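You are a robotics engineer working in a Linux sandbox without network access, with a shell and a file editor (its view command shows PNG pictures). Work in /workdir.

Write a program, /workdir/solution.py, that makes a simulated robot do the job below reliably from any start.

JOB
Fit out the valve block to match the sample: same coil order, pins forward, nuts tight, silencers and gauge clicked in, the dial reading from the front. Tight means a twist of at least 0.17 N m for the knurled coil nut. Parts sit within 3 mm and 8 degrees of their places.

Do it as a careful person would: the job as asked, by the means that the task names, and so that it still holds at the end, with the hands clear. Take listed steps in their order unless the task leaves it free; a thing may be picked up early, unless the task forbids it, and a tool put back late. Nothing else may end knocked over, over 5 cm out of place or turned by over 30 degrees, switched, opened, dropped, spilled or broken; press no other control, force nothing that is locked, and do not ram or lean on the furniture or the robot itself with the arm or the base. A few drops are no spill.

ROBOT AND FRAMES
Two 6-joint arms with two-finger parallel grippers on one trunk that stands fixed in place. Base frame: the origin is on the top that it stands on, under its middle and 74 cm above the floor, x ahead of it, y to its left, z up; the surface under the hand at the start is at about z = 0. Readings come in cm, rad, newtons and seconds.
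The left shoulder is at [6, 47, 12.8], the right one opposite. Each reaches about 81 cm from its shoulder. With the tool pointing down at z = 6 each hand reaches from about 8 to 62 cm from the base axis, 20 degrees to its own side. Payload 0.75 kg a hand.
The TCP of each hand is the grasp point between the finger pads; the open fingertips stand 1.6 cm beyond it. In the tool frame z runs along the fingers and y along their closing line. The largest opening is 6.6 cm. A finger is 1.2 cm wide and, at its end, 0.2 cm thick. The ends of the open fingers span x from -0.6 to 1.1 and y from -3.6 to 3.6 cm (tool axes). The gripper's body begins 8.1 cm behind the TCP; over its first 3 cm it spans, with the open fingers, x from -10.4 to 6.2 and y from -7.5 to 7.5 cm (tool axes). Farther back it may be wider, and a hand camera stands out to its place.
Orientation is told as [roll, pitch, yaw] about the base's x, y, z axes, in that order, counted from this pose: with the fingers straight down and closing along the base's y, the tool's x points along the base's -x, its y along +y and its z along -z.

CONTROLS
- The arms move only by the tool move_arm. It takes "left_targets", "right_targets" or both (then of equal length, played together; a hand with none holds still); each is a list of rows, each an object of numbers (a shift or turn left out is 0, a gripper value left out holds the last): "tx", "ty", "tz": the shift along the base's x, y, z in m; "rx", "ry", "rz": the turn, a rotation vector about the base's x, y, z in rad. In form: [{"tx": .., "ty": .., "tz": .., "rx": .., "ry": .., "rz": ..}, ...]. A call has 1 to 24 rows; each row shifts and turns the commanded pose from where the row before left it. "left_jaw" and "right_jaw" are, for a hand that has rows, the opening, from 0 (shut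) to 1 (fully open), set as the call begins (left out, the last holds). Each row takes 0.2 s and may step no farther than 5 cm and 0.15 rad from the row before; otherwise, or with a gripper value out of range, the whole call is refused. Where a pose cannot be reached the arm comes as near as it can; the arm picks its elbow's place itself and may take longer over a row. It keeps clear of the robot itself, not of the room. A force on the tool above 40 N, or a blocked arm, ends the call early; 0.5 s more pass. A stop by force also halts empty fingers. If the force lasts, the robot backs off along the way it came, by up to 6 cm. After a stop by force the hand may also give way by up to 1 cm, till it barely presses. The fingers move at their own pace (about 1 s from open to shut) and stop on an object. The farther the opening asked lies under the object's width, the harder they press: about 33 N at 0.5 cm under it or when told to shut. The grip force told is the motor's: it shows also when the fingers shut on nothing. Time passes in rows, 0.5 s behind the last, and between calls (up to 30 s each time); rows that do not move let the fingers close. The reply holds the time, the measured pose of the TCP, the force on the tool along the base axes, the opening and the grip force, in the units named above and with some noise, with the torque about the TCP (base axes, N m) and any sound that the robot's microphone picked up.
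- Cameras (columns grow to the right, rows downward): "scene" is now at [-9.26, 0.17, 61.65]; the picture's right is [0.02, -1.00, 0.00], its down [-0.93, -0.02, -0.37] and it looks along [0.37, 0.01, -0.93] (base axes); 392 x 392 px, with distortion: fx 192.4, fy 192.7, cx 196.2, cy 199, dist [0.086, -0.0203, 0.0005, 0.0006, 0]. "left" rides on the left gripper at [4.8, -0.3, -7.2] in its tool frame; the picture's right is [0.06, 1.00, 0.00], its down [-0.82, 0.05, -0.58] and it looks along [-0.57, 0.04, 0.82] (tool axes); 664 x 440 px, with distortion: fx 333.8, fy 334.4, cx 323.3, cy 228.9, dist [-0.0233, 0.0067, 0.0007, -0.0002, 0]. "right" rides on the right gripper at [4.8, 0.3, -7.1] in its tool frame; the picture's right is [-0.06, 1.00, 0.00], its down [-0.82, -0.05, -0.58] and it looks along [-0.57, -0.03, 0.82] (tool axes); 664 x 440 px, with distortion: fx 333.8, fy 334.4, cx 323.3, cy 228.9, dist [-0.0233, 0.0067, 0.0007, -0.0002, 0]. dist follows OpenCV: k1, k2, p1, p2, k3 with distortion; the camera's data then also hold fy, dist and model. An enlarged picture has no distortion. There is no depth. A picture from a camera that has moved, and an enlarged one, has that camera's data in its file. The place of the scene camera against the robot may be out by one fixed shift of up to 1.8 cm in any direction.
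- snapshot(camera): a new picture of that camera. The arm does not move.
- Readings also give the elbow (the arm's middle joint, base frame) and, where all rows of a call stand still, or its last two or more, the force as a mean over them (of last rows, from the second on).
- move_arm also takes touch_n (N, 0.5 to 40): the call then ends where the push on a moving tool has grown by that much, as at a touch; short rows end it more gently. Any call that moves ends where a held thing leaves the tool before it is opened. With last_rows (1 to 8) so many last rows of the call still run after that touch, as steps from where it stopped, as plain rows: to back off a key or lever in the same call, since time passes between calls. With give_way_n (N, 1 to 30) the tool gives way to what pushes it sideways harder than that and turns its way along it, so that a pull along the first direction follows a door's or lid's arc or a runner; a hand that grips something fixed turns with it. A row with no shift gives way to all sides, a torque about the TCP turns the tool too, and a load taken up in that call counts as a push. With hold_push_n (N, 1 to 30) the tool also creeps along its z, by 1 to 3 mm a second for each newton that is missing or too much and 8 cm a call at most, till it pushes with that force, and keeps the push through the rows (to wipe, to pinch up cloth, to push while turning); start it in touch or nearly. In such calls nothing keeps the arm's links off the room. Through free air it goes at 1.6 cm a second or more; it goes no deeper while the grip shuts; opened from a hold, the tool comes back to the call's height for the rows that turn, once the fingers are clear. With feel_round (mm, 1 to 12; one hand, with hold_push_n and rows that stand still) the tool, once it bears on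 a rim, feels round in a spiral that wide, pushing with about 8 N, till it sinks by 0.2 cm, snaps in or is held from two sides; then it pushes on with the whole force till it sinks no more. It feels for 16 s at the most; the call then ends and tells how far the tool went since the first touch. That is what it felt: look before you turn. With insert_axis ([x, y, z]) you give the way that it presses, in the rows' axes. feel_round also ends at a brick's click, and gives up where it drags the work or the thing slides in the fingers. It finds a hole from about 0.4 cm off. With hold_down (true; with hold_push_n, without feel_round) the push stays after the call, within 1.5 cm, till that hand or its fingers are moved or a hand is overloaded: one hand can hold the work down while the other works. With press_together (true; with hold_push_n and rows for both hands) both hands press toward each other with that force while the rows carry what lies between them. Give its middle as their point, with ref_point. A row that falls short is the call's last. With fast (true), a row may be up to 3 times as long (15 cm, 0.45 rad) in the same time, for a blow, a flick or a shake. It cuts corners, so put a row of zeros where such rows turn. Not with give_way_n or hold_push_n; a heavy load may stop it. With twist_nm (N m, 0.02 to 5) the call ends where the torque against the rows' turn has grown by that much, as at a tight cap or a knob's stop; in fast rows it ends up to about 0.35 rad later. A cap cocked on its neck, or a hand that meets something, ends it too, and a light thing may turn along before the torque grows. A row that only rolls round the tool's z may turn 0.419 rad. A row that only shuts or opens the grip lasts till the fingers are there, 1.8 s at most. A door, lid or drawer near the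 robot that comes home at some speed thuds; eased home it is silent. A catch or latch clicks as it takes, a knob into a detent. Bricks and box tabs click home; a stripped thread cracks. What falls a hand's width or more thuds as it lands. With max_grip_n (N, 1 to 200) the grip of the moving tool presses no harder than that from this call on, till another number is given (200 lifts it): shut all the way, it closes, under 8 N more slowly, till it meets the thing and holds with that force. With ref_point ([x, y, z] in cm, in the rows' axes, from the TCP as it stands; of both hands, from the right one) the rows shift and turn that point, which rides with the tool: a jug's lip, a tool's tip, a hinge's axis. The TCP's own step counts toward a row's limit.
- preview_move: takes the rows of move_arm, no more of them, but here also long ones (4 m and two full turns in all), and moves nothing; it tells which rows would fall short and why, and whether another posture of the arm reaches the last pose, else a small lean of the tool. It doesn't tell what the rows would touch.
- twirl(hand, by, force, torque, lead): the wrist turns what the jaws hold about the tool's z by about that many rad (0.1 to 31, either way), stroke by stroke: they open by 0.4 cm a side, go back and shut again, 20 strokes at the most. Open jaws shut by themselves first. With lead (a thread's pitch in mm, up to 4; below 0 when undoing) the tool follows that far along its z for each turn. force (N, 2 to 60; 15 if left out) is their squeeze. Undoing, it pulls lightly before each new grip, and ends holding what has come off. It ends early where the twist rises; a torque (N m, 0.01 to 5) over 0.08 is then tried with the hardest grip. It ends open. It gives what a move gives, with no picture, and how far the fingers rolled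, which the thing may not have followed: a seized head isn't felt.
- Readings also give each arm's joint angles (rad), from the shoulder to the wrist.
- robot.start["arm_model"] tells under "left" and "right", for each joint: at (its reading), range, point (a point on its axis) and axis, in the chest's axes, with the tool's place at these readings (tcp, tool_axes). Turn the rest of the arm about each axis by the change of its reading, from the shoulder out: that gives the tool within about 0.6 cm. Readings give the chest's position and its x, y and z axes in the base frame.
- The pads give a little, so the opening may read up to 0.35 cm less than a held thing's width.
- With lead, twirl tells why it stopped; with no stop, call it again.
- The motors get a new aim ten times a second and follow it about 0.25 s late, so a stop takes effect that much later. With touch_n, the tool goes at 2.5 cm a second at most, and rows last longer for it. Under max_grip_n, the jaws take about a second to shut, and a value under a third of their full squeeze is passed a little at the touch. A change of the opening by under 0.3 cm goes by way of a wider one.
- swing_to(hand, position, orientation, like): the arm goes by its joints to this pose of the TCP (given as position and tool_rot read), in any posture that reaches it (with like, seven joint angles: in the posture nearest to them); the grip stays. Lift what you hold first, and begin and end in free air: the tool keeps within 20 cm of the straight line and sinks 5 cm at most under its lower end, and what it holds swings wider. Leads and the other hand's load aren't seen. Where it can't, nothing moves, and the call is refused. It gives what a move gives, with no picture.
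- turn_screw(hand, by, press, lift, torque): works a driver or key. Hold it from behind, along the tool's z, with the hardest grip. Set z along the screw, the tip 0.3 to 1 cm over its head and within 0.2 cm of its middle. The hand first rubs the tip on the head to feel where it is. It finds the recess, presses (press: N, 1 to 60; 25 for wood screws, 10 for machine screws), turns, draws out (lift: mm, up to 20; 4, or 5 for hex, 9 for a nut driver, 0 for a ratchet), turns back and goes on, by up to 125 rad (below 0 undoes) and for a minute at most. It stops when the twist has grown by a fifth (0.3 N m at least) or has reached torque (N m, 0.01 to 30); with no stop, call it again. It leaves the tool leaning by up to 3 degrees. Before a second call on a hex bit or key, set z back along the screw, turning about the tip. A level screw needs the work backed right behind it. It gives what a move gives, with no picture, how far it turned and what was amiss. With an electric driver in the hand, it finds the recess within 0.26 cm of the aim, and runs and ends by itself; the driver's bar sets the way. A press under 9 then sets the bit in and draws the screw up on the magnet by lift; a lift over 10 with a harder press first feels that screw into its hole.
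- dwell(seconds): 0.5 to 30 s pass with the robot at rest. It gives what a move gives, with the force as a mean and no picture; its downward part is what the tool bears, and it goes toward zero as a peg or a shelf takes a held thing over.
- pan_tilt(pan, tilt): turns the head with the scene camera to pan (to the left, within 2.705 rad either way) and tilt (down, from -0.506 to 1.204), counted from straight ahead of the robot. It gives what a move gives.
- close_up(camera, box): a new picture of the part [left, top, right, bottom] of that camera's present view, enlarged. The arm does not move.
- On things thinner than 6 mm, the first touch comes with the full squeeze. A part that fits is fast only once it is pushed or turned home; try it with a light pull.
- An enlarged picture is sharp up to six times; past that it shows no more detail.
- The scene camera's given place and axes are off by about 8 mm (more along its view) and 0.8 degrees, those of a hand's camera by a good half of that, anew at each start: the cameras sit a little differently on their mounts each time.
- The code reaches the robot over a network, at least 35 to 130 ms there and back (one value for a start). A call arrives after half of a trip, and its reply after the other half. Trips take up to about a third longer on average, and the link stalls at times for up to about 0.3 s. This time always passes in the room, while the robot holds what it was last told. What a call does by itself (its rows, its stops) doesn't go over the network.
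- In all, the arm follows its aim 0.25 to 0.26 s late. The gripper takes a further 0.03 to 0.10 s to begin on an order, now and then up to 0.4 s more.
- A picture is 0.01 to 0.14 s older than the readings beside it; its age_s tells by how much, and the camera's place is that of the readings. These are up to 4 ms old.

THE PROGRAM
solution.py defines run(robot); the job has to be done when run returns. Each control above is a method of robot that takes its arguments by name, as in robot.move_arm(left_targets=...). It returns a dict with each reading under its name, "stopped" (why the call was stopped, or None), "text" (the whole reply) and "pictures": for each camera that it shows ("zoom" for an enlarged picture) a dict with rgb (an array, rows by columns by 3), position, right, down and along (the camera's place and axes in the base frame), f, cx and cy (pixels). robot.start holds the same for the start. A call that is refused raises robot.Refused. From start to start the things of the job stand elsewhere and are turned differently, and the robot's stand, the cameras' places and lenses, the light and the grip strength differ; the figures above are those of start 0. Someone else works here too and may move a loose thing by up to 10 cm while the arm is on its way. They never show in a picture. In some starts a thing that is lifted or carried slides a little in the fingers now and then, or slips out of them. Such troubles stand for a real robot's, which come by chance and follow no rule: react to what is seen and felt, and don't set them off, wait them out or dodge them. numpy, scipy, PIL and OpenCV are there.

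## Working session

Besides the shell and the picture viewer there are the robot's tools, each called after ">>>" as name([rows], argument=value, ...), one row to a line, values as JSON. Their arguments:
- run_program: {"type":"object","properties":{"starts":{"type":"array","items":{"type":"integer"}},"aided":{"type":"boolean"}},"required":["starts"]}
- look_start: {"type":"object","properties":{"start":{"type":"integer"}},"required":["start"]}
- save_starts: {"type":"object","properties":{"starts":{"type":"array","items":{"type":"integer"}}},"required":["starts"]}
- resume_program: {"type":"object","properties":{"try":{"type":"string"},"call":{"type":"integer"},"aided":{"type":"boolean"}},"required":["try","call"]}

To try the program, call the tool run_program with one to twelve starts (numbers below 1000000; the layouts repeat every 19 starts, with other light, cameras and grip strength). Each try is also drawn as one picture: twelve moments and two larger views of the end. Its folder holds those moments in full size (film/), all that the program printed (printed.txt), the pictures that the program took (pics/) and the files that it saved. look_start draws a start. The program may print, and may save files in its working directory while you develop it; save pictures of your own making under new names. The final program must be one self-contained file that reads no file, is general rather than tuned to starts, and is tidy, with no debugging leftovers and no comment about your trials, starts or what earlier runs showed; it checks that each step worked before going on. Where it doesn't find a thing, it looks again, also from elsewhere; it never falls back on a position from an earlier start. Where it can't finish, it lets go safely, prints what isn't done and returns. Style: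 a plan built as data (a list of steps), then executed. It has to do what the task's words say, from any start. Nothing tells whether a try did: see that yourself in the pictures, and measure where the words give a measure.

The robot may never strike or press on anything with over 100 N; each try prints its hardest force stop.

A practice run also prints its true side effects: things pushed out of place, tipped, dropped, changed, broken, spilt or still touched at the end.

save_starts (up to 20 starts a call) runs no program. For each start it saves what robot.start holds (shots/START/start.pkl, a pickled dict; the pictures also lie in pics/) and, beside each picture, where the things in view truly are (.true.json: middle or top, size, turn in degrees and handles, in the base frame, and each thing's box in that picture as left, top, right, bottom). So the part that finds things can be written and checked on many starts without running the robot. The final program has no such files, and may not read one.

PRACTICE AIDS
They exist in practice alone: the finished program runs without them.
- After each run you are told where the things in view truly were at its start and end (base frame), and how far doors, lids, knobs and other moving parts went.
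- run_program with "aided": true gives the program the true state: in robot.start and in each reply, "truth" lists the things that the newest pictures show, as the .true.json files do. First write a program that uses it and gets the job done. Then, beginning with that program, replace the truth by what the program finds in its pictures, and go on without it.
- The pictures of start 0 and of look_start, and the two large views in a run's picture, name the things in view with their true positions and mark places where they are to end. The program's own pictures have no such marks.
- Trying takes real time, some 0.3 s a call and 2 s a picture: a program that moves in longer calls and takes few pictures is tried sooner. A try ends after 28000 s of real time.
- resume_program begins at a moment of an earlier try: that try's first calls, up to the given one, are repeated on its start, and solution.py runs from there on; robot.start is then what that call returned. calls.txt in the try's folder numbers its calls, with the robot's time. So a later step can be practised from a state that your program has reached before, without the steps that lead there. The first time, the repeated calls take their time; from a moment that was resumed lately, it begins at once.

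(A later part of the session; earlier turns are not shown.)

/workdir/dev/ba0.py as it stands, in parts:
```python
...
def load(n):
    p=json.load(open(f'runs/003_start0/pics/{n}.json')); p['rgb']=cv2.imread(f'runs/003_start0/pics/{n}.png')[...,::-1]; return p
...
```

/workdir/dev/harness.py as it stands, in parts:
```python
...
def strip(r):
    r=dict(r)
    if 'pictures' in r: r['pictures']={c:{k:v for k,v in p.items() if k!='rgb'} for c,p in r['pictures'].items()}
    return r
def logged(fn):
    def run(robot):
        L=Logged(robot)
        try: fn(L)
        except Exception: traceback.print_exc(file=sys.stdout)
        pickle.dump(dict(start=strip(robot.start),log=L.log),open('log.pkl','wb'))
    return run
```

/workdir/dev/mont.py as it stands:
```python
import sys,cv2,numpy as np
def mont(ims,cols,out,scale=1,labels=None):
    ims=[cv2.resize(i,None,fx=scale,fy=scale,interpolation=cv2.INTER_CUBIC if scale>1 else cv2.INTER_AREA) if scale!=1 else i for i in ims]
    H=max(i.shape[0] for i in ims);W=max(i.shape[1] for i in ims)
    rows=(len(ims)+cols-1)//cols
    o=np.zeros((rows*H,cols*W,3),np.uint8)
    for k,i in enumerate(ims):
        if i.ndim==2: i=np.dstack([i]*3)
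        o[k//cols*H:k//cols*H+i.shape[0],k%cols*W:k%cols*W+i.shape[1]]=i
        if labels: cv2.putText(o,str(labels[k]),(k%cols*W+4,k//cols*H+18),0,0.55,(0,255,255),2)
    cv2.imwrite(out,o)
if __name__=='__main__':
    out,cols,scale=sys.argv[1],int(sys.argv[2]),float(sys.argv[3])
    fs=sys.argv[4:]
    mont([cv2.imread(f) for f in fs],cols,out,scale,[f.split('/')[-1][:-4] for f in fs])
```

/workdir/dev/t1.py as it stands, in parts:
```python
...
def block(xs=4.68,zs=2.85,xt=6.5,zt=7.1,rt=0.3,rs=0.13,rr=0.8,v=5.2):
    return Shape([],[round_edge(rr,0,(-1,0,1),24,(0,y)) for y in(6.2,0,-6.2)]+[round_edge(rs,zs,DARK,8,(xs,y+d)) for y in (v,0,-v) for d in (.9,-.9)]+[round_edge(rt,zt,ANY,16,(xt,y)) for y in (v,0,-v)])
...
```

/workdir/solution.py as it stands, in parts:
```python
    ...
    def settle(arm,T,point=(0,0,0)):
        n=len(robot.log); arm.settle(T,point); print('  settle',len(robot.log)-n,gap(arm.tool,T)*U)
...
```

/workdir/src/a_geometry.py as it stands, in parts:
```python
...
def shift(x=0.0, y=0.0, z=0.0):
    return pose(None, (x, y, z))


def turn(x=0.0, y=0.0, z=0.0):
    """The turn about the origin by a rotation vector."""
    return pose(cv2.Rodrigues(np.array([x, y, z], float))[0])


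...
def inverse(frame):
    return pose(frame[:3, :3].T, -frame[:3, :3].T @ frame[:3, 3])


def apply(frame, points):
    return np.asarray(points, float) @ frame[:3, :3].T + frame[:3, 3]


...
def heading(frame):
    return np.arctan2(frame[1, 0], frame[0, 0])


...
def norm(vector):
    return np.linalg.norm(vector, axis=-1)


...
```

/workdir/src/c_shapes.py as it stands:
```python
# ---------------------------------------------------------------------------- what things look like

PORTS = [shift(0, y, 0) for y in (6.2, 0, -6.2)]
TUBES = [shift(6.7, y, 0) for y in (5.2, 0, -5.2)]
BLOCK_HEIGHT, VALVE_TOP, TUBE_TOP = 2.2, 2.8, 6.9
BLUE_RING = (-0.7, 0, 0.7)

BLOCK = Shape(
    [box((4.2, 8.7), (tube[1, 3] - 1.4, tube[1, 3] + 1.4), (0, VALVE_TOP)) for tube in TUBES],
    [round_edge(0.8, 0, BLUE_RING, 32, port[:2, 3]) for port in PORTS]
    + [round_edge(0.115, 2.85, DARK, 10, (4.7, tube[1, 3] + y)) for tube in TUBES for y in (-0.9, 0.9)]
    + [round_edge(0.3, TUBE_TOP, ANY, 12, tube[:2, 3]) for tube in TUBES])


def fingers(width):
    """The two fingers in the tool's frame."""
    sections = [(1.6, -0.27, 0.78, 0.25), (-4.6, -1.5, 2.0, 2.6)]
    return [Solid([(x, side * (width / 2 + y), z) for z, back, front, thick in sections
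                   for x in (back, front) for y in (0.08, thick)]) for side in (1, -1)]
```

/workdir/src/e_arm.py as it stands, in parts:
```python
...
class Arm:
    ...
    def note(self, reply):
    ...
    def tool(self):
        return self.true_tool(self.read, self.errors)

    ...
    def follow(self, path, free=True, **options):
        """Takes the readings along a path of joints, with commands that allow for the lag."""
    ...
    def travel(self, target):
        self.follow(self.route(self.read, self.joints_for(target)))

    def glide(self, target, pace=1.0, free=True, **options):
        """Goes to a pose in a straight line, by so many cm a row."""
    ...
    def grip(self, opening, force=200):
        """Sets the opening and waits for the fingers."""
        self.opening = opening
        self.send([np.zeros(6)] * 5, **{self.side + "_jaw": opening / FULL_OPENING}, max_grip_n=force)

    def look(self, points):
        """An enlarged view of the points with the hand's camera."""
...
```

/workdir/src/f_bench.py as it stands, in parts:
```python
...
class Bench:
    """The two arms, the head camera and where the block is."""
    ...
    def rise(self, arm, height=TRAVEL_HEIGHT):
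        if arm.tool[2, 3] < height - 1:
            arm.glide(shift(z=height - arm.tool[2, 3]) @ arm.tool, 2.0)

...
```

>>> run_program(starts=[0], aided=true)

```text
start 0: the program ran to its end; ended at 479 s after 253 calls; force stops 0; side effects: none; picture: runs/010_start0/film.png
truly, at the start (base frame, cm): green valve coil middle [16.2, 23.6, 2.3], turned -46.0 degrees; orange valve coil middle [19.1, 19.5, 2.3], turned -60.0 degrees; blue valve coil middle [13.1, 27.9, 2.3], turned -50.0 degrees; knurled coil nut middle [8.2, 24.4, 1.5], turned -54.0 degrees; knurled coil nut middle [11.2, 20.2, 1.5], turned -54.0 degrees; knurled coil nut middle [12.4, 15.7, 1.5], turned 4.0 degrees; silencer middle [26.7, -20.9, 3.2], turned -106.0 degrees; silencer middle [25.5, -25.2, 3.2], turned -106.0 degrees; pressure gauge middle [23.9, -31.0, 2.7], turned -106.0 degrees; kit board middle [24.6, -26.5, 1.1], turned -106.0 degrees; kit board middle [13.7, 21.9, 0.4], turned -54.0 degrees; green parts bin middle [55.5, -33.0, 3.8], turned -88.0 degrees
truly, at the end (base frame, cm): green valve coil middle [27.9, 2.2, 6.7], turned -86.0 degrees; orange valve coil middle [19.1, 19.5, 2.3], turned -60.0 degrees; blue valve coil middle [13.1, 27.9, 2.3], turned -50.0 degrees; knurled coil nut middle [8.2, 24.4, 1.5], turned -54.0 degrees; knurled coil nut middle [28.5, 2.2, 9.4], turned -138.0 degrees; knurled coil nut middle [12.4, 15.7, 1.5], turned 4.0 degrees; silencer middle [21.9, -9.2, 3.5], turned -103.0 degrees; silencer middle [25.5, -24.9, 3.2], turned -105.0 degrees; pressure gauge middle [23.2, -3.4, 3.8], turned -127.0 degrees; kit board middle [24.7, -26.2, 1.1], turned -105.0 degrees; kit board middle [13.7, 21.9, 0.4], turned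 -54.0 degrees
.9]
chest positio
[-0.   0.   7.4]
   truth [28.5, 2.2, 9.4] -76.0 0 [8.7, 10.1]
clock: 367.8
left_position: [29.98, 4.15, 7.7]
left_tool_rot: [-0.009, 0.045, -2.185]
left_wrist_force: [-0.7, 3.0, 6.0]
left_mean force: [1.3, -1.95, 4.1]
left_wrist_torque: [-0.29, -0.07, -0.2]
left_gripper_width: 1.3
left_grasp_force: 32.8
left_joint angles: [1.075, 0.546, 0.0, 1.285, -0.038, 1.34, -1.101]
left_elbow: [15.82, 28.8, 35.3]
right_position: [30.66, -46.47, 28.63]
right_tool_rot: [0.007, -0.038, 0.054]
right_wrist_force: [-0.1, -0.3, -0.2]
right_mean force: [0.0, 0.05, -0.18]
right_wrist_torque: [-0.01, -0.01, 0.0]
right_gripper_width: 6.59
right_grasp_force: 0.1
right_joint angles: [0.016, -0.379, 0.0, 1.758, 0.009, 1.726, -0.038]
right_elbow: [0.53, -47.1, 42.9]
chest positi
[1.2 1.6 5.3]
   truth [28.5, 2.2, 9.4] -136.0 0 [8.7, 10.1]
  glide [ 0.1 -1.3 -0.5  0.4  0.7 -3.8]
  settle 1 [-0.3  0.   0.1 -2.5 -2.7 -3.8]
  settle 3 [ 0.5  0.3  0.3 -2.1 -0.2 -3.1]
silencer width 1.46 [-3.8 -4.9 -0.3] 
  lift [0.3 0.4 0.9 4.1 0.4 2.1] [ 0.8 -0.7 -3.5]
  lift [ 0.6 -0.7  0.3 -2.7 -1.7  4.4] [ 0.3 -0.7 -4.7]
  lift [ 0.8  0.4 -0.2 -1.4 -2.4  3. ] [-0.4  0.4 -4.7]
   truth [26.5, -20.7, 13.2] -104.0 0 [10.8, 15.7]
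  settle 6 [-0.1 -0.2 -0.3 -4.4  0.7 -6. ]
  z 0.10 [-0.1  1.5  2.5] [-1.2 -3.8  5.6] []
  z -0.20 [0.2 2.1 2.3] [ 0.3 -1.7 12.1] []
  z -0.50 [0.8 3.1 2.1] [-0.4 -0.1 16.5] []
  z -0.80 [1.8 3.9 1.7] [-0.4 -2.  20. ] []
  z -1.10 [3.8 4.7 1.1] [-0.6 -5.5 19.7] []
  z -1.40 [4.4 6.  1. ] [-0.8 -5.  25.2] []
  z -1.70 [5.1 6.8 0.8] [ 0.5 -3.2 25.4] []
   truth [22.0, -8.6, 4.8] -102.0 5 [2.3, 7.3]
   truth [21.9, -9.2, 3.5] -103.0 0 [1.0, 5.9]
  glide [-1.2  1.1  0.1 -3.6 -0.3  0.7]
  settle 2 [ 0.4 -0.1  0.  -3.2  0.2 11.7]
  settle 4 [ 0.3  0.5 -0.1 -0.3 -1.8  1.2]
pressure width 3.86 [ 2.6  1.6 -0.3] 
  lift [ 0.4  0.4  1.1  5.6 -7.2 -3.5] [ 0.3 -0.6 -6.1]
  lift [ 0.5  0.3  0.1  0.4  0.5 -3.2] [ 0.9  0.3 -5.4]
  lift [-0.4 -0.1 -0.5  1.9 -3.4  5.5] [ 0.5 -0.8 -6. ]
   truth [23.8, -30.6, 12.5] -106.0 0 [10.5, 14.5]
  settle 6 [-0.1 -0.3  0.1 -6.1 -2.1  6.2]
  z 0.10 [-0.2  0.2  2.2] [-1.  -2.6  7. ] []
  z -0.20 [-0.1  0.5  2.2] [ 1.   0.2 15.5] []
  z -0.50 [0.4 1.  2.3] [-0.9 -1.2 18.2] []
  z -0.80 [0.8 2.1 2.1] [-0.3 -2.1 19.8] []
  z -1.10 [1.6 2.4 1.9] [-0.8 -3.8 21.1] []
  z -1.40 [2.7 3.6 1.8] [-1.3 -6.  22.8] []
  z -1.70 [4.1 4.3 1.5] [ 0.  -3.7 26.9] []
   truth [21.8, -2.7, 4.4] -88.0 5 [2.1, 6.6]
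   truth [23.2, -3.4, 3.8] -127.0 53 [0.8, 6.8]
```

```bash
cd /workdir; grep -v "^left_\|^right_\|^chest\|^clock" runs/010_start0/printed.txt | head -64 | cut -c1-200; python3 - <<'E'
import pickle
L=pickle.load(open('runs/010_start0/log.pkl','rb'))['log']
std=None
for i,(n,k,r) in enumerate(L):
    ex=[l for l in r['text'].split('\n') if not l.startswith(('left_','right_','chest','clock','head pan','truth')) and l.strip()]
    if n in('twirl',) or (ex and n in('move_arm','swing_to')): print(i+1,n,r['stopped'],[e[:400] for e in ex],[x for x in r if x not in L[1][2]])
E
```

```text
[21.74, -3.309, 2.2, 0.0, 0.0, -0.01]
  glide [-0.   0.3 -0.2 -4.4 -1.1  7. ]
  settle 6 [-0.   0.5  0.4  1.2  1.7  2. ]
  settle 2 [-0.3 -0.3  0.7  1.5  0.4 -4.2]
green valve width 2.1 [-2.1  4.2  0. ] 
  lift [ 0.4  0.3 -0.2  2.3  1.   2. ] [-0.2 -1.8 -5.6]
  lift [-0.   0.1 -0.2 -3.9 -2.9  1.3] [-0.3 -1.3 -6.4]
  lift [ 0.2  0.2  0.  -3.1  0.2 -0.2] [ 1.3 -0.2 -5.3]
   truth [15.8, 23.9, 13.7] -46.0 0 [12.2, 15.2]
  settle 4 [-0.  -0.5  0.5 -2.6 -2.3  3.1]
  z 6.90 [ 0.7  0.  69.1] [-1.6  3.6  1.3] []
  z 6.50 [ 1.  -0.3 65.1] [0.9 0.6 1.8] []
  z 6.10 [ 0.7 -0.5 61.2] [ 0.  -0.4  3.1] []
  z 5.70 [ 1.  -1.1 57.5] [ 5.6 -9.9 -0.5] []
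  z 5.30 [ 0.7 -0.2 52. ] [ 0.3 -1.1  1.7] []
  z 4.90 [ 0.8 -0.4 48.1] [0.6 1.9 1.8] []
  z 4.50 [ 0.6 -0.8 45.9] [ 5.9 -9.7 -1.1] []
  z 4.10 [ 0.9 -0.9 40.9] [ 0.1 -0.7  2.3] []
  z 3.70 [ 0.6 -0.7 36.4] [0.5 0.3 3.6] []
  z 3.30 [ 0.5 -0.6 35.9] [ 3.5 -6.7 -0.9] []
  z 2.90 [ 0.7 -0.5 28.4] [-2.6  5.5  1.7] []
  z 2.50 [ 1.  -1.2 28.2] [ 1.8 -0.7 11.3] []
  z 2.10 [ 1.  -1.3 28.3] [ 0.7 -1.7 16.3] []
   truth [27.9, 2.1, 6.7] -90.0 0 [5.2, 8.2]
   truth [27.9, 2.2, 6.7] -90.0 0 [5.2, 8.2]
  glide [ 0.7  0.6 -0.6  1.7 -1.6 -0.1]
  settle 1 [ 0.2 -0.3  0.3 -2.3  0.4 -0.2]
  settle 8 [ 0.4 -0.4  0.4 -4.9  3.1  3.7]
knurled width 2.27 [ 0.  -6.   0.3] 
  lift [-0.5 -0.6 -1.1 -6.3 -1.7  5.9] [ 1.  -0.1 -6. ]
  lift [ 0.4 -0.5  0.5  3.2  0.  -4.8] [ 1.2 -1.2 -4.3]
  lift [ 0.6 -1.   0.2  3.7  2.4 -1.3] [ 0.7  0.4 -5.6]
   truth [10.8, 20.5, 13.3] -53.0 0 [12.6, 14.0]
  settle 7 [ 0.2  0.   0.6 -1.5  4.4 -2.1]
  z 7.10 [-0.2  0.1 68.1] [-2.   5.6 -0.4] []
  z 6.90 [-0.3 -0.8 68.4] [  5.1 -10.7  -0.1] []
  z 6.70 [-0. -1. 67.] [ 0.4 -0.6  2.4] []
  z 6.50 [-0.  -0.7 66.5] [ 4.1 -9.6  0.6] []
  z 6.30 [-0.2 -0.6 65.7] [-0.5  0.3 11.5] []
  z 6.10 [-0.2 -0.6 65.6] [ 0.8 -1.  13.7] []
   truth [28.5, 2.2, 9.6] -88.0 0 [8.9, 10.3]
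calls 163
[-0.1 -0.   7.8]
   truth [28.5, 2.2, 9.5] -78.0 0 [8.8, 10.2]
[-0.   0.   7.4]
   truth [28.5, 2.2, 9.4] -76.0 0 [8.7, 10.1]
[1.2 1.6 5.3]
   truth [28.5, 2.2, 9.4] -136.0 0 [8.7, 10.1]
  glide [ 0.1 -1.3 -0.5  0.4  0.7 -3.8]
  settle 1 [-0.3  0.   0.1 -2.5 -2.7 -3.8]
  settle 3 [ 0.5  0.3  0.3 -2.1 -0.2 -3.1]
silencer width 1.46 [-3.8 -4.9 -0.3] 
  lift [0.3 0.4 0.9 4.1 0.4 2.1] [ 0.8 -0.7 -3.5]
  lift [ 0.6 -0.7  0.3 -2.7 -1.7  4.4] [ 0.3 -0.7 -4.7]
  lift [ 0.8  0.4 -0.2 -1.4 -2.4  3. ] [-0.4  0.4 -4.7]
   truth [26.5, -20.7, 13.2] -104.0 0 [10.8, 15.7]
  settle 6 [-0.1 -0.2 -0.3 -4.4  0.7 -6. ]
  z 0.10 [-0.1  1.5  2.5] [-1.2 -3.8  5.6] []
  z -0.20 [0.2 2.1 2.3] [ 0.3 -1.7 12.1] []
  z -0.50 [0.8 3.1 2.1] [-0.4 -0.1 16.5] []
  z -0.80 [1.8 3.9 1.7] [-0.4 -2.  20. ] []
  z -1.10 [3.8 4.7 1.1] [-0.6 -5.5 19.7] []
  z -1.40 [4.4 6.  1. ] [-0.8 -5.  25.2] []
  z -1.70 [5.1 6.8 0.8] [ 0.5 -3.2 25.4] []
2 move_arm None ["left joints allow a turn about the tool's z of: [2.967, -2.967]"] []
4 move_arm None ["right joints allow a turn about the tool's z of: [2.967, -2.967]"] ["right joints allow a turn about the tool's z of"]
9 move_arm None ["left joints allow a turn about the tool's z of: [4.189, -1.745]"] []
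12 move_arm None ["left joints allow a turn about the tool's z of: [4.189, -1.745]"] []
15 move_arm None ["left joints allow a turn about the tool's z of: [3.665, -2.269]"] []
18 move_arm None ["left joints allow a turn about the tool's z of: [2.793, -3.316]"] []
21 move_arm None ["left joints allow a turn about the tool's z of: [1.745, -4.189]"] []
24 move_arm None ["left joints allow a turn about the tool's z of: [1.047, -4.887]"] []
27 move_arm None ["left joints allow a turn about the tool's z of: [0.349, -5.76]"] []
30 move_arm None ["left joints allow a turn about the tool's z of: [2.793, -3.142]"] []
31 move_arm None ["left joints allow a turn about the tool's z of: [5.411, -0.524]"] []
32 move_arm None ["left joints allow a turn about the tool's z of: [5.76, -0.175]"] []
35 move_arm None ["left joints allow a turn about the tool's z of: [5.061, -0.873]"] []
38 move_arm None ["left joints allow a turn about the tool's z of: [4.538, -1.571]"] []
40 move_arm None ["left joints allow a turn about the tool's z of: [4.538, -1.571]"] []
41 move_arm None ["left joints allow a turn about the tool's z of: [2.967, -2.967]"] []
43 move_arm None ["right joints allow a turn about the tool's z of: [1.745, -4.189]"] ["right joints allow a turn about the tool's z of"]
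46 move_arm None ["right joints allow a turn about the tool's z of: [1.92, -4.014]"] ["right joints allow a turn about the tool's z of"]
49 move_arm None ["right joints allow a turn about the tool's z of: [2.793, -3.316]"] ["right joints allow a turn about the tool's z of"]
52 move_arm None ["right joints allow a turn about the tool's z of: [3.316, -2.618]"] ["right joints allow a turn about the tool's z of"]
55 move_arm None ["right joints allow a turn about the tool's z of: [4.363, -1.571]"] ["right joints allow a turn about the tool's z of"]
58 move_arm None ["right joints allow a turn about the tool's z of: [5.061, -0.873]"] ["right joints allow a turn about the tool's z of"]
61 move_arm None ["right joints allow a turn about the tool's z of: [5.76, -0.175]"] ["right joints allow a turn about the tool's z of"]
64 move_arm None ["right joints allow a turn about the tool's z of: [3.316, -2.618]"] ["right joints allow a turn about the tool's z of"]
65 move_arm None ["right joints allow a turn about the tool's z of: [0.698, -5.236]"] ["right joints allow a turn about the tool's z of"]
66 move_arm None ["right joints allow a turn about the tool's z of: [0.349, -5.585]"] ["right joints allow a turn about the tool's z of"]
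69 move_arm None ["right joints allow a turn about the tool's z of: [1.222, -4.887]"] ["right joints allow a turn about the tool's z of"]
72 move_arm None ["right joints allow a turn about the tool's z of: [1.571, -4.363]"] ["right joints allow a turn about the tool's z of"]
74 move_arm None ["right joints allow a turn about the tool's z of: [1.571, -4.363]"] ["right joints allow a turn about the tool's z of"]
75 move_arm None ["right joints allow a turn about the tool's z of: [2.967, -2.967]"] ["right joints allow a turn about the tool's z of"]
76 move_arm None ["left joints allow a turn about the tool's z of: [2.967, -2.967]"] ['left_mean force', 'right_mean force']
77 move_arm None ["left joints allow a turn about the tool's z of: [4.887, -1.047]"] []
79 move_arm None ["left joints allow a turn about the tool's z of: [4.887, -1.047]"] []
80 move_arm None ["left joints allow a turn about the tool's z of: [4.887, -1.047]"] ['left_mean force', 'right_mean force']
81 move_arm None ["left joints allow a turn about the tool's z of: [4.887, -1.047]"] []
82 move_arm None ["left joints allow a turn about the tool's z of: [4.887, -1.047]"] []
83 move_arm None ["left joints allow a turn about the tool's z of: [4.887, -1.047]"] []
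84 move_arm None ["left joints allow a turn about the tool's z of: [4.887, -1.047]"] []
85 move_arm None ["left joints allow a turn about the tool's z of: [4.887, -1.047]"] []
86 move_arm None ["left joints allow a turn about the tool's z of: [4.887, -1.047]"] []
88 move_arm None ["left joints allow a turn about the tool's z of: [4.887, -1.047]"] []
89 move_arm None ["left joints allow a turn about the tool's z of: [4.887, -1.047]"] []
90 move_arm None ["left joints allow a turn about the tool's z of: [4.887, -1.047]"] []
92 move_arm None ["left joints allow a turn about the tool's z of: [4.887, -1.047]"] ['left_mean force', 'right_mean force']
94 move_arm None ["left joints allow a turn about the tool's z of: [4.887, -1.047]"] []
95 move_arm None ["left joints allow a turn about the tool's z of: [4.887, -1.047]"] []
96 move_arm None ["left joints allow a turn about the tool's z of: [4.887, -1.047]"] []
97 move_arm None ["left joints allow a turn about the tool's z of: [4.887, -1.047]"] []
99 move_arm None ["left joints allow a turn about the tool's z of: [4.189, -1.92]"] []
100 move_arm None ["left joints allow a turn about the tool's z of: [4.189, -1.92]"] []
101 move_arm None ["left joints allow a turn about the tool's z of: [4.189, -1.92]"] []
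102 move_arm None ["left joints allow a turn about the tool's z of: [4.189, -1.92]"] []
103 move_arm None ["left joints allow a turn about the tool's z of: [4.189, -1.92]"] []
104 move_arm None ["left joints allow a turn about the tool's z of: [4.189, -1.92]"] []
106 move_arm None ["left joints allow a turn about the tool's z of: [4.189, -1.92]"] []
107 move_arm None ["left joints allow a turn about the tool's z of: [4.189, -1.92]"] []
108 move_arm None ["left joints allow a turn about the tool's z of: [4.189, -1.92]"] []
109 move_arm None ["left joints allow a turn about the tool's z of: [4.189, -1.92]"] []
110 move_arm None ["left joints allow a turn about the tool's z of: [4.189, -1.92]"] []
111 move_arm None ["left joints allow a turn about the tool's z of: [4.189, -1.92]"] []
112 move_arm None ["left joints allow a turn about the tool's z of: [4.189, -1.92]"] []
113 move_arm None ["left joints allow a turn about the tool's z of: [4.189, -1.92]"] []
114 move_arm None ["left joints allow a turn about the tool's z of: [4.189, -1.92]"] []
115 move_arm None ["left joints allow a turn about the tool's z of: [4.189, -1.92]"] []
116 move_arm None ["left joints allow a turn about the tool's z of: [4.189, -1.92]"] []
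117 move_arm None ["left joints allow a turn about the tool's z of: [4.189, -1.92]"] []
118 move_arm None ["left joints allow a turn about the tool's z of: [4.189, -1.92]"] []
120 move_arm None ["left joints allow a turn about the tool's z of: [4.189, -1.92]"] ['left_mean force', 'right_mean force']
121 move_arm None ["left joints allow a turn about the tool's z of: [4.189, -1.92]"] []
123 move_arm None ["left joints allow a turn about the tool's z of: [4.189, -1.92]"] ['left_mean force', 'right_mean force']
124 move_arm None ["left joints allow a turn about the tool's z of: [5.061, -0.873]"] []
126 move_arm None ["left joints allow a turn about the tool's z of: [5.061, -0.873]"] []
127 move_arm None ["left joints allow a turn about the tool's z of: [5.061, -0.873]"] ['left_mean force', 'right_mean force']
128 move_arm None ["left joints allow a turn about the tool's z of: [5.061, -0.873]"] []
130 move_arm None ["left joints allow a turn about the tool's z of: [5.061, -0.873]"] []
131 move_arm None ["left joints allow a turn about the tool's z of: [5.061, -0.873]"] []
132 move_arm None ["left joints allow a turn about the tool's z of: [5.061, -0.873]"] []
133 move_arm None ["left joints allow a turn about the tool's z of: [5.061, -0.873]"] []
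134 move_arm None ["left joints allow a turn about the tool's z of: [5.061, -0.873]"] []
135 move_arm None ["left joints allow a turn about the tool's z of: [5.061, -0.873]"] []
136 move_arm None ["left joints allow a turn about the tool's z of: [5.061, -0.873]"] []
137 move_arm None ["left joints allow a turn about the tool's z of: [5.061, -0.873]"] []
138 move_arm None ["left joints allow a turn about the tool's z of: [5.061, -0.873]"] []
140 move_arm None ["left joints allow a turn about the tool's z of: [5.061, -0.873]"] ['left_mean force', 'right_mean force']
142 move_arm None ["left joints allow a turn about the tool's z of: [5.061, -0.873]"] []
143 move_arm None ["left joints allow a turn about the tool's z of: [5.061, -0.873]"] []
144 move_arm None ["left joints allow a turn about the tool's z of: [5.061, -0.873]"] []
145 move_arm None ["left joints allow a turn about the tool's z of: [5.061, -0.873]"] []
147 move_arm None ["left joints allow a turn about the tool's z of: [4.189, -1.92]"] []
148 move_arm None ["left joints allow a turn about the tool's z of: [4.189, -1.92]"] []
149 move_arm None ["left joints allow a turn about the tool's z of: [4.189, -1.92]"] []
150 move_arm None ["left joints allow a turn about the tool's z of: [4.189, -1.92]"] []
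151 move_arm None ["left joints allow a turn about the tool's z of: [4.189, -1.92]"] []
152 move_arm None ["left joints allow a turn about the tool's z of: [4.189, -1.92]"] []
153 move_arm None ["left joints allow a turn about the tool's z of: [4.189, -1.92]"] []
154 move_arm None ["left joints allow a turn about the tool's z of: [4.189, -1.92]"] []
155 move_arm None ["left joints allow a turn about the tool's z of: [4.189, -1.92]"] []
157 move_arm None ["left joints allow a turn about the tool's z of: [4.189, -1.92]"] []
158 move_arm None ["left joints allow a turn about the tool's z of: [4.189, -1.92]"] []
159 move_arm None ["left joints allow a turn about the tool's z of: [4.189, -1.92]"] []
160 move_arm None ["left joints allow a turn about the tool's z of: [4.189, -1.92]"] []
161 move_arm None ["left joints allow a turn about the tool's z of: [4.189, -1.92]"] []
162 move_arm None ["left joints allow a turn about the tool's z of: [4.189, -1.92]"] []
164 twirl None ['fingers rolled: 6.283', 'strokes: 5'] ['left_mean force', 'right_mean force', 'fingers rolled', 'strokes']
166 twirl None ['fingers rolled: 6.283', 'strokes: 3'] ['left_mean force', 'right_mean force', 'fingers rolled', 'strokes']
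168 twirl the grip shut on nothing ['fingers rolled: 1.396', 'strokes: 2', 'stopped: the grip shut on nothing'] ['left_mean force', 'right_mean force', 'fingers rolled', 'strokes']
170 move_arm None ["left joints allow a turn about the tool's z of: [1.92, -4.014]"] ['left_mean force', 'right_mean force']
172 move_arm None ["left joints allow a turn about the tool's z of: [1.92, -4.014]"] []
173 move_arm None ["left joints allow a turn about the tool's z of: [2.967, -2.967]"] []
174 move_arm None ["right joints allow a turn about the tool's z of: [2.967, -2.967]"] ['left_mean force', 'right_mean force', "right joints allow a turn about the tool's z of"]
175 move_arm None ["right joints allow a turn about the tool's z of: [2.094, -3.84]"] ["right joints allow a turn about the tool's z of"]
177 move_arm None ["right joints allow a turn about the tool's z of: [2.094, -3.84]"] ["right joints allow a turn about the tool's z of"]
178 move_arm None ["right joints allow a turn about the tool's z of: [2.094, -3.84]"] ['left_mean force', 'right_mean force', "right joints allow a turn about the tool's z of"]
179 move_arm None ["right joints allow a turn about the tool's z of: [2.094, -3.84]"] ["right joints allow a turn about the tool's z of"]
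181 move_arm None ["right joints allow a turn about the tool's z of: [2.094, -3.84]"] ["right joints allow a turn about the tool's z of"]
182 move_arm None ["right joints allow a turn about the tool's z of: [2.094, -3.84]"] ["right joints allow a turn about the tool's z of"]
183 move_arm None ["right joints allow a turn about the tool's z of: [2.094, -3.84]"] ["right joints allow a turn about the tool's z of"]
184 move_arm None ["right joints allow a turn about the tool's z of: [2.094, -3.84]"] ["right joints allow a turn about the tool's z of"]
186 move_arm None ["right joints allow a turn about the tool's z of: [2.094, -3.84]"] ['left_mean force', 'right_mean force', "right joints allow a turn about the tool's z of"]
188 move_arm None ["right joints allow a turn about the tool's z of: [2.094, -3.84]"] ["right joints allow a turn about the tool's z of"]
189 move_arm None ["right joints allow a turn about the tool's z of: [2.094, -3.84]"] ["right joints allow a turn about the tool's z of"]
190 move_arm None ["right joints allow a turn about the tool's z of: [2.094, -3.84]"] ["right joints allow a turn about the tool's z of"]
191 move_arm None ["right joints allow a turn about the tool's z of: [2.094, -3.84]"] ["right joints allow a turn about the tool's z of"]
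193 move_arm None ["right joints allow a turn about the tool's z of: [1.92, -4.189]"] ["right joints allow a turn about the tool's z of"]
194 move_arm None ["right joints allow a turn about the tool's z of: [1.92, -4.189]"] ["right joints allow a turn about the tool's z of"]
195 move_arm None ["right joints allow a turn about the tool's z of: [1.92, -4.189]"] ["right joints allow a turn about the tool's z of"]
196 move_arm None ["right joints allow a turn about the tool's z of: [1.92, -4.189]"] ["right joints allow a turn about the tool's z of"]
197 move_arm None ["right joints allow a turn about the tool's z of: [1.92, -4.189]"] ["right joints allow a turn about the tool's z of"]
198 move_arm None ["right joints allow a turn about the tool's z of: [1.92, -4.189]"] ["right joints allow a turn about the tool's z of"]
199 move_arm None ["right joints allow a turn about the tool's z of: [1.92, -4.189]"] ["right joints allow a turn about the tool's z of"]
200 move_arm None ["right joints allow a turn about the tool's z of: [1.92, -4.189]"] ["right joints allow a turn about the tool's z of"]
202 move_arm None ["right joints allow a turn about the tool's z of: [1.92, -4.189]"] ["right joints allow a turn about the tool's z of"]
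203 move_arm None ["right joints allow a turn about the tool's z of: [1.92, -4.189]"] ["right joints allow a turn about the tool's z of"]
204 move_arm None ["right joints allow a turn about the tool's z of: [1.92, -4.189]"] ["right joints allow a turn about the tool's z of"]
205 move_arm None ["right joints allow a turn about the tool's z of: [1.92, -4.189]"] ["right joints allow a turn about the tool's z of"]
206 move_arm None ["right joints allow a turn about the tool's z of: [1.92, -4.189]"] ["right joints allow a turn about the tool's z of"]
207 move_arm None ["right joints allow a turn about the tool's z of: [1.92, -4.189]"] ["right joints allow a turn about the tool's z of"]
208 move_arm None ["right joints allow a turn about the tool's z of: [1.92, -4.189]"] ["right joints allow a turn about the tool's z of"]
210 move_arm None ["right joints allow a turn about the tool's z of: [1.92, -4.189]"] ['left_mean force', 'right_mean force', "right joints allow a turn about the tool's z of"]
211 move_arm None ["right joints allow a turn about the tool's z of: [1.92, -4.189]"] ["right joints allow a turn about the tool's z of"]
213 move_arm None ["right joints allow a turn about the tool's z of: [1.92, -4.189]"] ['left_mean force', 'right_mean force', "right joints allow a turn about the tool's z of"]
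214 move_arm None ["right joints allow a turn about the tool's z of: [1.92, -4.014]"] ["right joints allow a turn about the tool's z of"]
216 move_arm None ["right joints allow a turn about the tool's z of: [2.094, -4.014]"] ["right joints allow a turn about the tool's z of"]
217 move_arm None ["right joints allow a turn about the tool's z of: [2.094, -4.014]"] ['left_mean force', 'right_mean force', "right joints allow a turn about the tool's z of"]
218 move_arm None ["right joints allow a turn about the tool's z of: [1.92, -4.014]"] ["right joints allow a turn about the tool's z of"]
219 move_arm None ["right joints allow a turn about the tool's z of: [1.92, -4.014]"] ["right joints allow a turn about the tool's z of"]
221 move_arm None ["right joints allow a turn about the tool's z of: [2.094, -4.014]"] ["right joints allow a turn about the tool's z of"]
222 move_arm None ["right joints allow a turn about the tool's z of: [2.094, -4.014]"] ["right joints allow a turn about the tool's z of"]
223 move_arm None ["right joints allow a turn about the tool's z of: [2.094, -4.014]"] ["right joints allow a turn about the tool's z of"]
224 move_arm None ["right joints allow a turn about the tool's z of: [2.094, -4.014]"] ["right joints allow a turn about the tool's z of"]
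225 move_arm None ["right joints allow a turn about the tool's z of: [2.094, -4.014]"] ["right joints allow a turn about the tool's z of"]
227 move_arm None ["right joints allow a turn about the tool's z of: [2.094, -4.014]"] ['left_mean force', 'right_mean force', "right joints allow a turn about the tool's z of"]
229 move_arm None ["right joints allow a turn about the tool's z of: [2.094, -4.014]"] ["right joints allow a turn about the tool's z of"]
230 move_arm None ["right joints allow a turn about the tool's z of: [1.92, -4.014]"] ["right joints allow a turn about the tool's z of"]
231 move_arm None ["right joints allow a turn about the tool's z of: [1.92, -4.014]"] ["right joints allow a turn about the tool's z of"]
232 move_arm None ["right joints allow a turn about the tool's z of: [1.92, -4.014]"] ["right joints allow a turn about the tool's z of"]
234 move_arm None ["right joints allow a turn about the tool's z of: [1.745, -4.189]"] ["right joints allow a turn about the tool's z of"]
235 move_arm None ["right joints allow a turn about the tool's z of: [1.745, -4.189]"] ["right joints allow a turn about the tool's z of"]
236 move_arm None ["right joints allow a turn about the tool's z of: [1.745, -4.189]"] ["right joints allow a turn about the tool's z of"]
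237 move_arm None ["right joints allow a turn about the tool's z of: [1.745, -4.189]"] ["right joints allow a turn about the tool's z of"]
238 move_arm None ["right joints allow a turn about the tool's z of: [1.745, -4.189]"] ["right joints allow a turn about the tool's z of"]
239 move_arm None ["right joints allow a turn about the tool's z of: [1.745, -4.189]"] ["right joints allow a turn about the tool's z of"]
240 move_arm None ["right joints allow a turn about the tool's z of: [1.745, -4.189]"] ["right joints allow a turn about the tool's z of"]
241 move_arm None ["right joints allow a turn about the tool's z of: [1.745, -4.189]"] ["right joints allow a turn about the tool's z of"]
243 move_arm None ["right joints allow a turn about the tool's z of: [1.745, -4.189]"] ["right joints allow a turn about the tool's z of"]
244 move_arm None ["right joints allow a turn about the tool's z of: [1.745, -4.189]"] ["right joints allow a turn about the tool's z of"]
245 move_arm None ["right joints allow a turn about the tool's z of: [1.745, -4.189]"] ["right joints allow a turn about the tool's z of"]
246 move_arm None ["right joints allow a turn about the tool's z of: [1.745, -4.189]"] ["right joints allow a turn about the tool's z of"]
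247 move_arm None ["right joints allow a turn about the tool's z of: [1.745, -4.189]"] ["right joints allow a turn about the tool's z of"]
248 move_arm None ["right joints allow a turn about the tool's z of: [1.745, -4.189]"] ["right joints allow a turn about the tool's z of"]
249 move_arm None ["right joints allow a turn about the tool's z of: [1.745, -4.189]"] ["right joints allow a turn about the tool's z of"]
251 move_arm None ["right joints allow a turn about the tool's z of: [1.745, -4.189]"] ['left_mean force', 'right_mean force', "right joints allow a turn about the tool's z of"]
252 move_arm None ["right joints allow a turn about the tool's z of: [1.745, -4.189]"] ["right joints allow a turn about the tool's z of"]
```

```bash
cd /workdir; python3 - <<'E'
import sys,pickle; sys.path.insert(0,'dev')
from mont import mont
B,S=pickle.load(open('runs/010_start0/shots.pkl','rb'))
mont([s[1]['rgb'][...,::-1].copy() for s in S],6,'v/a.png',0.5,[f'{i} {s[0]}' for i,s in enumerate(S)])
E
```

```text
(no output)
```

View /workdir/v/a.png

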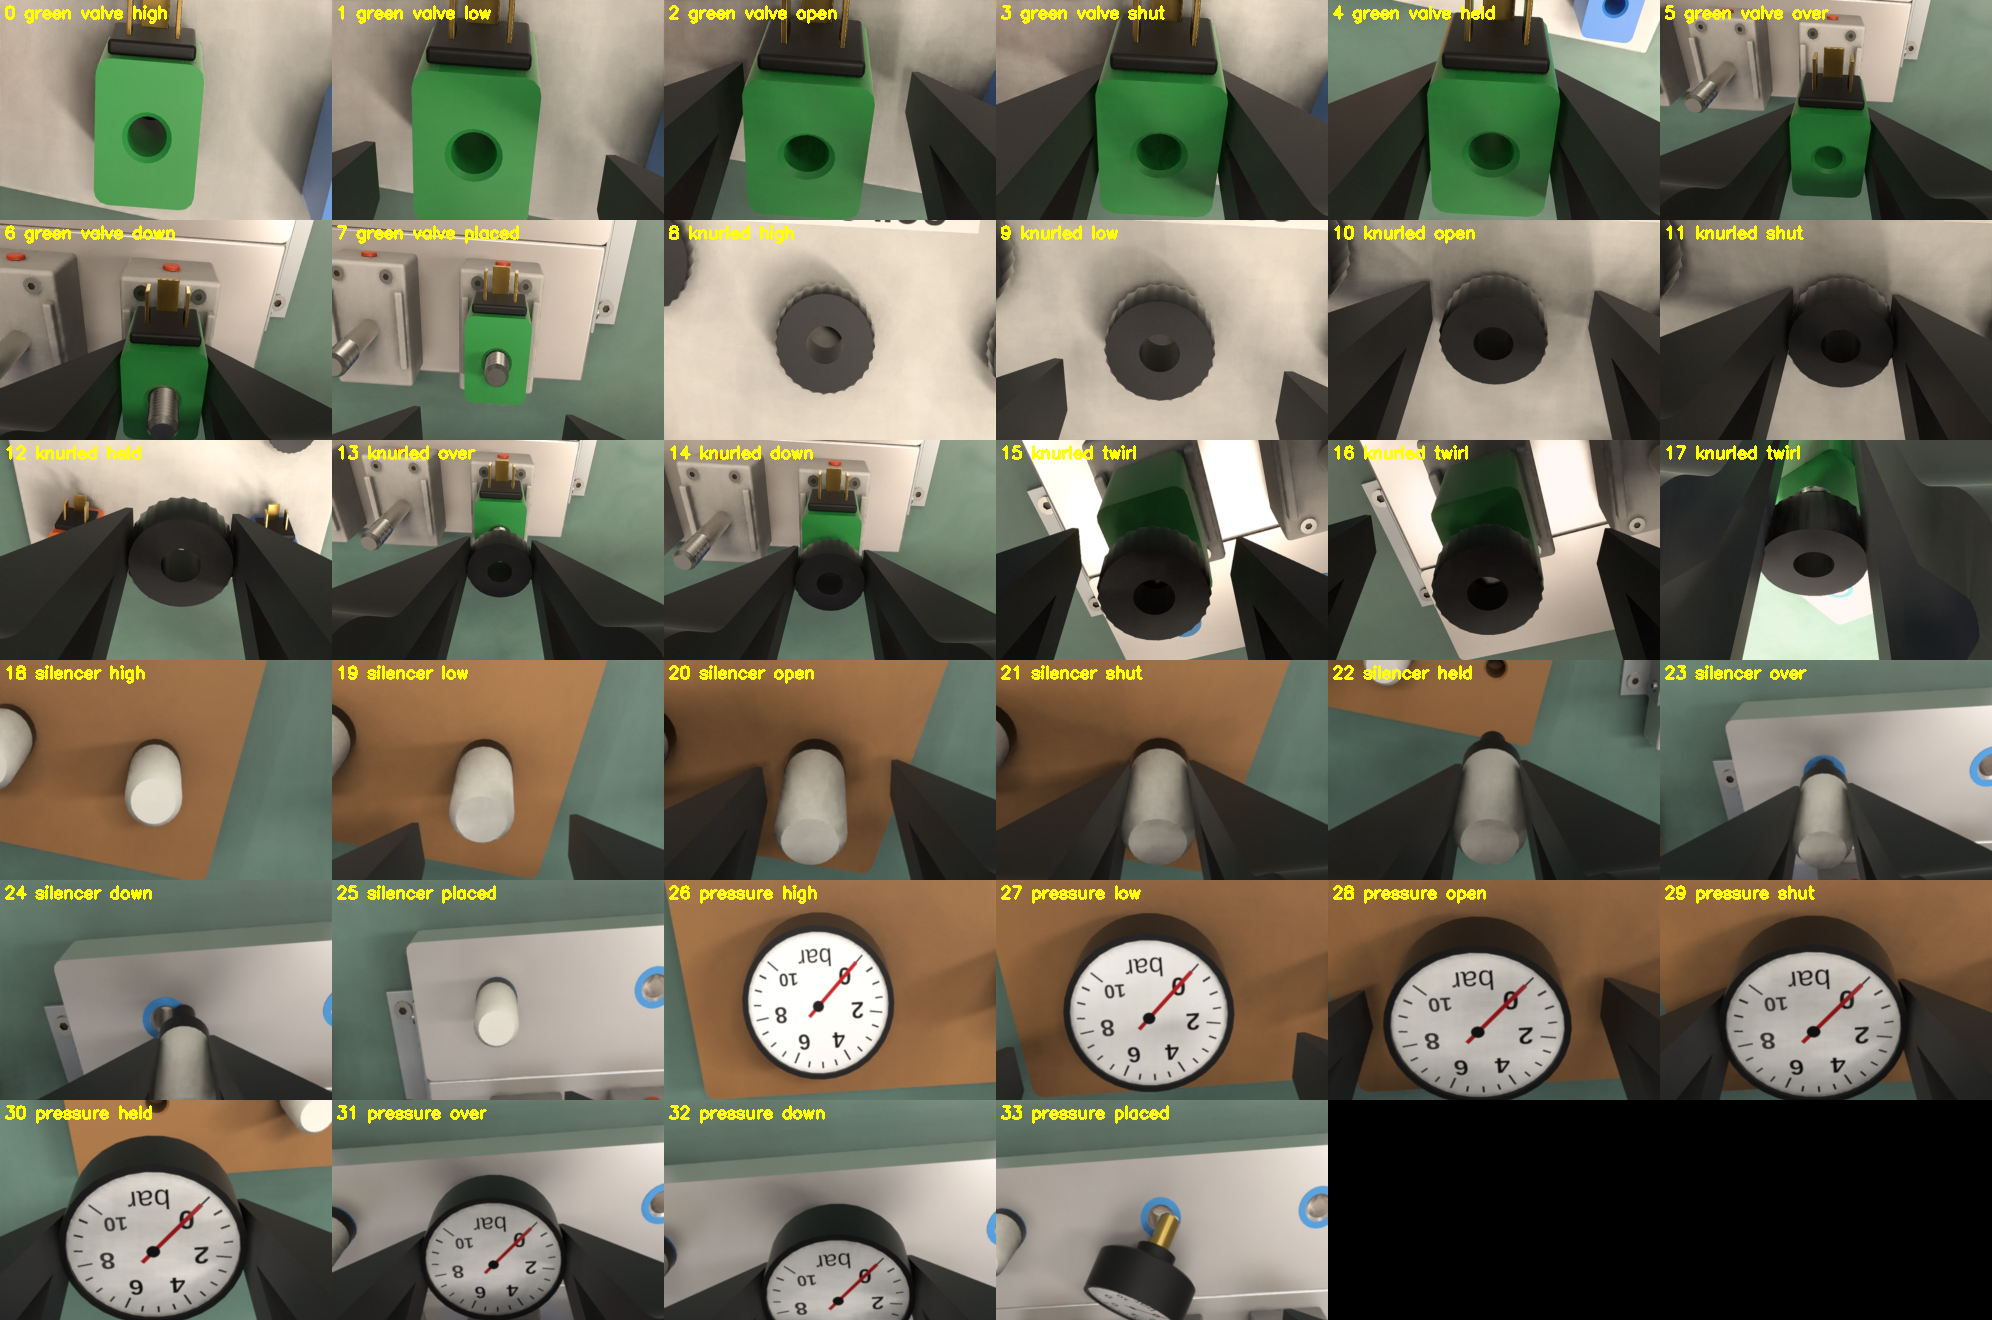

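```bash
cd /workdir; sed -i 's/BLOCK_HEIGHT, VALVE_TOP, TUBE_TOP = 2.2/BLOCK_HEIGHT, VALVE_TOP, TUBE_TOP = 2.4/' src/c_shapes.py; cat > dev/exp3.py <<'E'
import sys; sys.path.insert(0,'/workdir/dev')
from lib import *; from harness import *
np.set_printoptions(precision=1)
U=[10,10,10,1e3,1e3,1e3]
def extra(t): return [l[:150] for l in t.split('\n') if not l.startswith(('left_','right_','chest','clock','head pan','truth','left joints','right joints')) and l.strip()]
def main(robot):
    now_=robot.start; robot.start=pickle.load(open('/workdir/shots/0/start.pkl','rb')); B=Bench(robot); robot.start=now_
    c=pickle.load(open('/workdir/dev/cal.pkl','rb')); B.block=c['block']; shots=[]
    for a,e,m in zip(B.arms,c['errors'],c['mounts']): a.errors=e; a.told_mount=m; a.note(now_)
    L,R=B.arms; L.command=c['command']
    truth=pickle.load(open('/workdir/runs/010_start0/log.pkl','rb'))['start']['truth']
    def snap(arm,label,P,r=3.2):
        v=arm.look(P+r*np.vstack([np.eye(3),-np.eye(3)])); v.blinds=[]; v.rgb=v.rgb.round().astype(np.uint8); shots.append((label,v.__dict__,arm.tool,arm.width,robot.truth)); pickle.dump((B.block,shots),open('shots.pkl','wb'))
    def tr(name,k=0): return [t for t in truth if t['name'].startswith(name)][k]
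    def now(name,P):
        c=[t for t in robot.truth or [] if t['name'].startswith(name)]
        if c: t=min(c,key=lambda t:norm(t['centre']-P)); return 'truth',t['centre'],t['yaw'],t['tilt'],t['foot_top_z']
    S=B.block@TUBES[0]; z=6.55+1.9
    def roll(to,pace,free):
        q=L.read.copy(); L.follow([np.r_[q[:5],r] for r in np.linspace(q[5],to,int(abs(to-q[5])/pace)+2)[1:]],free)
    def tq(): return robot.log[-1][2]['left_wrist_torque'][2]
    L.glide(shift(z=0.02)@L.tool,free=False)
    done=False
    for k in range(12):
        L.grip(3.2); roll(2.8,0.14,True); T=S@shift(z=z)@turn(z=heading(inverse(S)@L.tool@DOWN))@DOWN; L.settle(T); L.grip(0,15); w=L.width; out=[]
        for to in ((1.4,0,-1.4,-2.8) if z>8.05 else np.arange(2.4,-2.81,-0.4)):
            roll(to,0.14,False); out.append((tq(),round((L.read-L.command)[5]*1e3)))
            if extra(L.text): print(extra(L.text))
            if abs(tq())>0.2: done=True; break
        snap(L,'nut',apply(S,(0,0,6.5))); print(k,w,out,(inverse(S)@L.tool)[:3,3]*10,L.force,now('knurled',L.tool[:3,3])); z-=0.089
        if done: break
    for g in (15,15,22,200,200):
        L.grip(0,g); print(g,'held',tq(),robot.log[-1][2]['left_grasp_force'],end=' ')
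        if L.read[5]<-2.3: L.grip(3.2); roll(0,0.14,True); L.grip(0,g)
        roll(L.read[5]-0.15,0.05,False); snap(L,'nut',apply(S,(0,0,6.5))); print(tq(),round((L.read-L.command)[5]*1e3),extra(L.text),now('knurled',L.tool[:3,3]))
    L.grip(4); B.rise(L); snap(L,'nut done',apply(S,(0,0,6.5))); print(now('knurled',L.tool[:3,3]))
    def pick(arm,name,P,h,opening):
        T=P@shift(z=h)@DOWN; B.use(arm); B.rise(arm); arm.grip(opening)
        arm.travel(shift(z=TRAVEL_HEIGHT-T[2,3])@T); arm.glide(T); arm.settle(T); arm.grip(0); held=inverse(arm.tool)@P; held[1,3]=0
        B.rise(arm); return held
    def lower(arm,name,held,S,z0,zs):
        T=lambda z:B.block@S@shift(z=z)@inverse(held)
        arm.travel(shift(z=TRAVEL_HEIGHT-T(0)[2,3])@T(0)); snap(arm,name+' held',apply(arm.tool@held,(0,0,2)),3.6); arm.glide(T(z0)); arm.settle(T(z0),held[:3,3]); snap(arm,name+' over',apply(B.block@S,(0,0,z0+2)),3.6)
        for z in zs:
            arm.glide(T(z),free=False); p=(inverse(B.block@S)@arm.tool@held)[:3,3]; print('  z %.2f'%z,p*10,arm.force,extra(arm.text))
            if arm.force[2]>30 or (z>-1 and p[2]-z>0.5): break
        snap(arm,name+' down',apply(B.block@S,(0,0,1)),3.6); print(now(name,apply(B.block@S,(0,0,1))))
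        for z in (-1.4,-1.0,-0.6): arm.glide(T(z),free=False); p=(inverse(B.block@S)@arm.tool@held)[:3,3]; print('  pull %.2f'%z,p*10,arm.force,extra(arm.text))
        arm.glide(T(-1.4),free=False); arm.grip(arm.width+1); B.rise(arm); snap(arm,name+' placed',apply(B.block@S,(0,0,1)),4); print(now(name,apply(B.block@S,(0,0,1))))
    zs=[-0.5,-1.1,-1.4,-1.7,-2.0,-2.3,-2.6,-2.9,-3.2,-3.5,-3.8]
    t=tr('silencer',0); P=shift(*t['centre'][:2],0.5); lower(R,'silencer',pick(R,'silencer',P,3.8,3.2),PORTS[2],0.25,zs)
    t=tr('pressure'); P=shift(*t['centre'][:2],0.5)@turn(z=np.radians(t['yaw']+90)); lower(R,'pressure',pick(R,'pressure',P,4.0,5.6),PORTS[1],0.25,zs)
run=logged(main)
E
cp dev/exp3.py solution.py; sed -n 160,165p runs/010_start0/calls.txt
```

```text
160 227.3 s move_arm
161 228.5 s move_arm
162 229.7 s move_arm
163 229.8 s close_up
164 263.8 s twirl
165 263.9 s close_up
```

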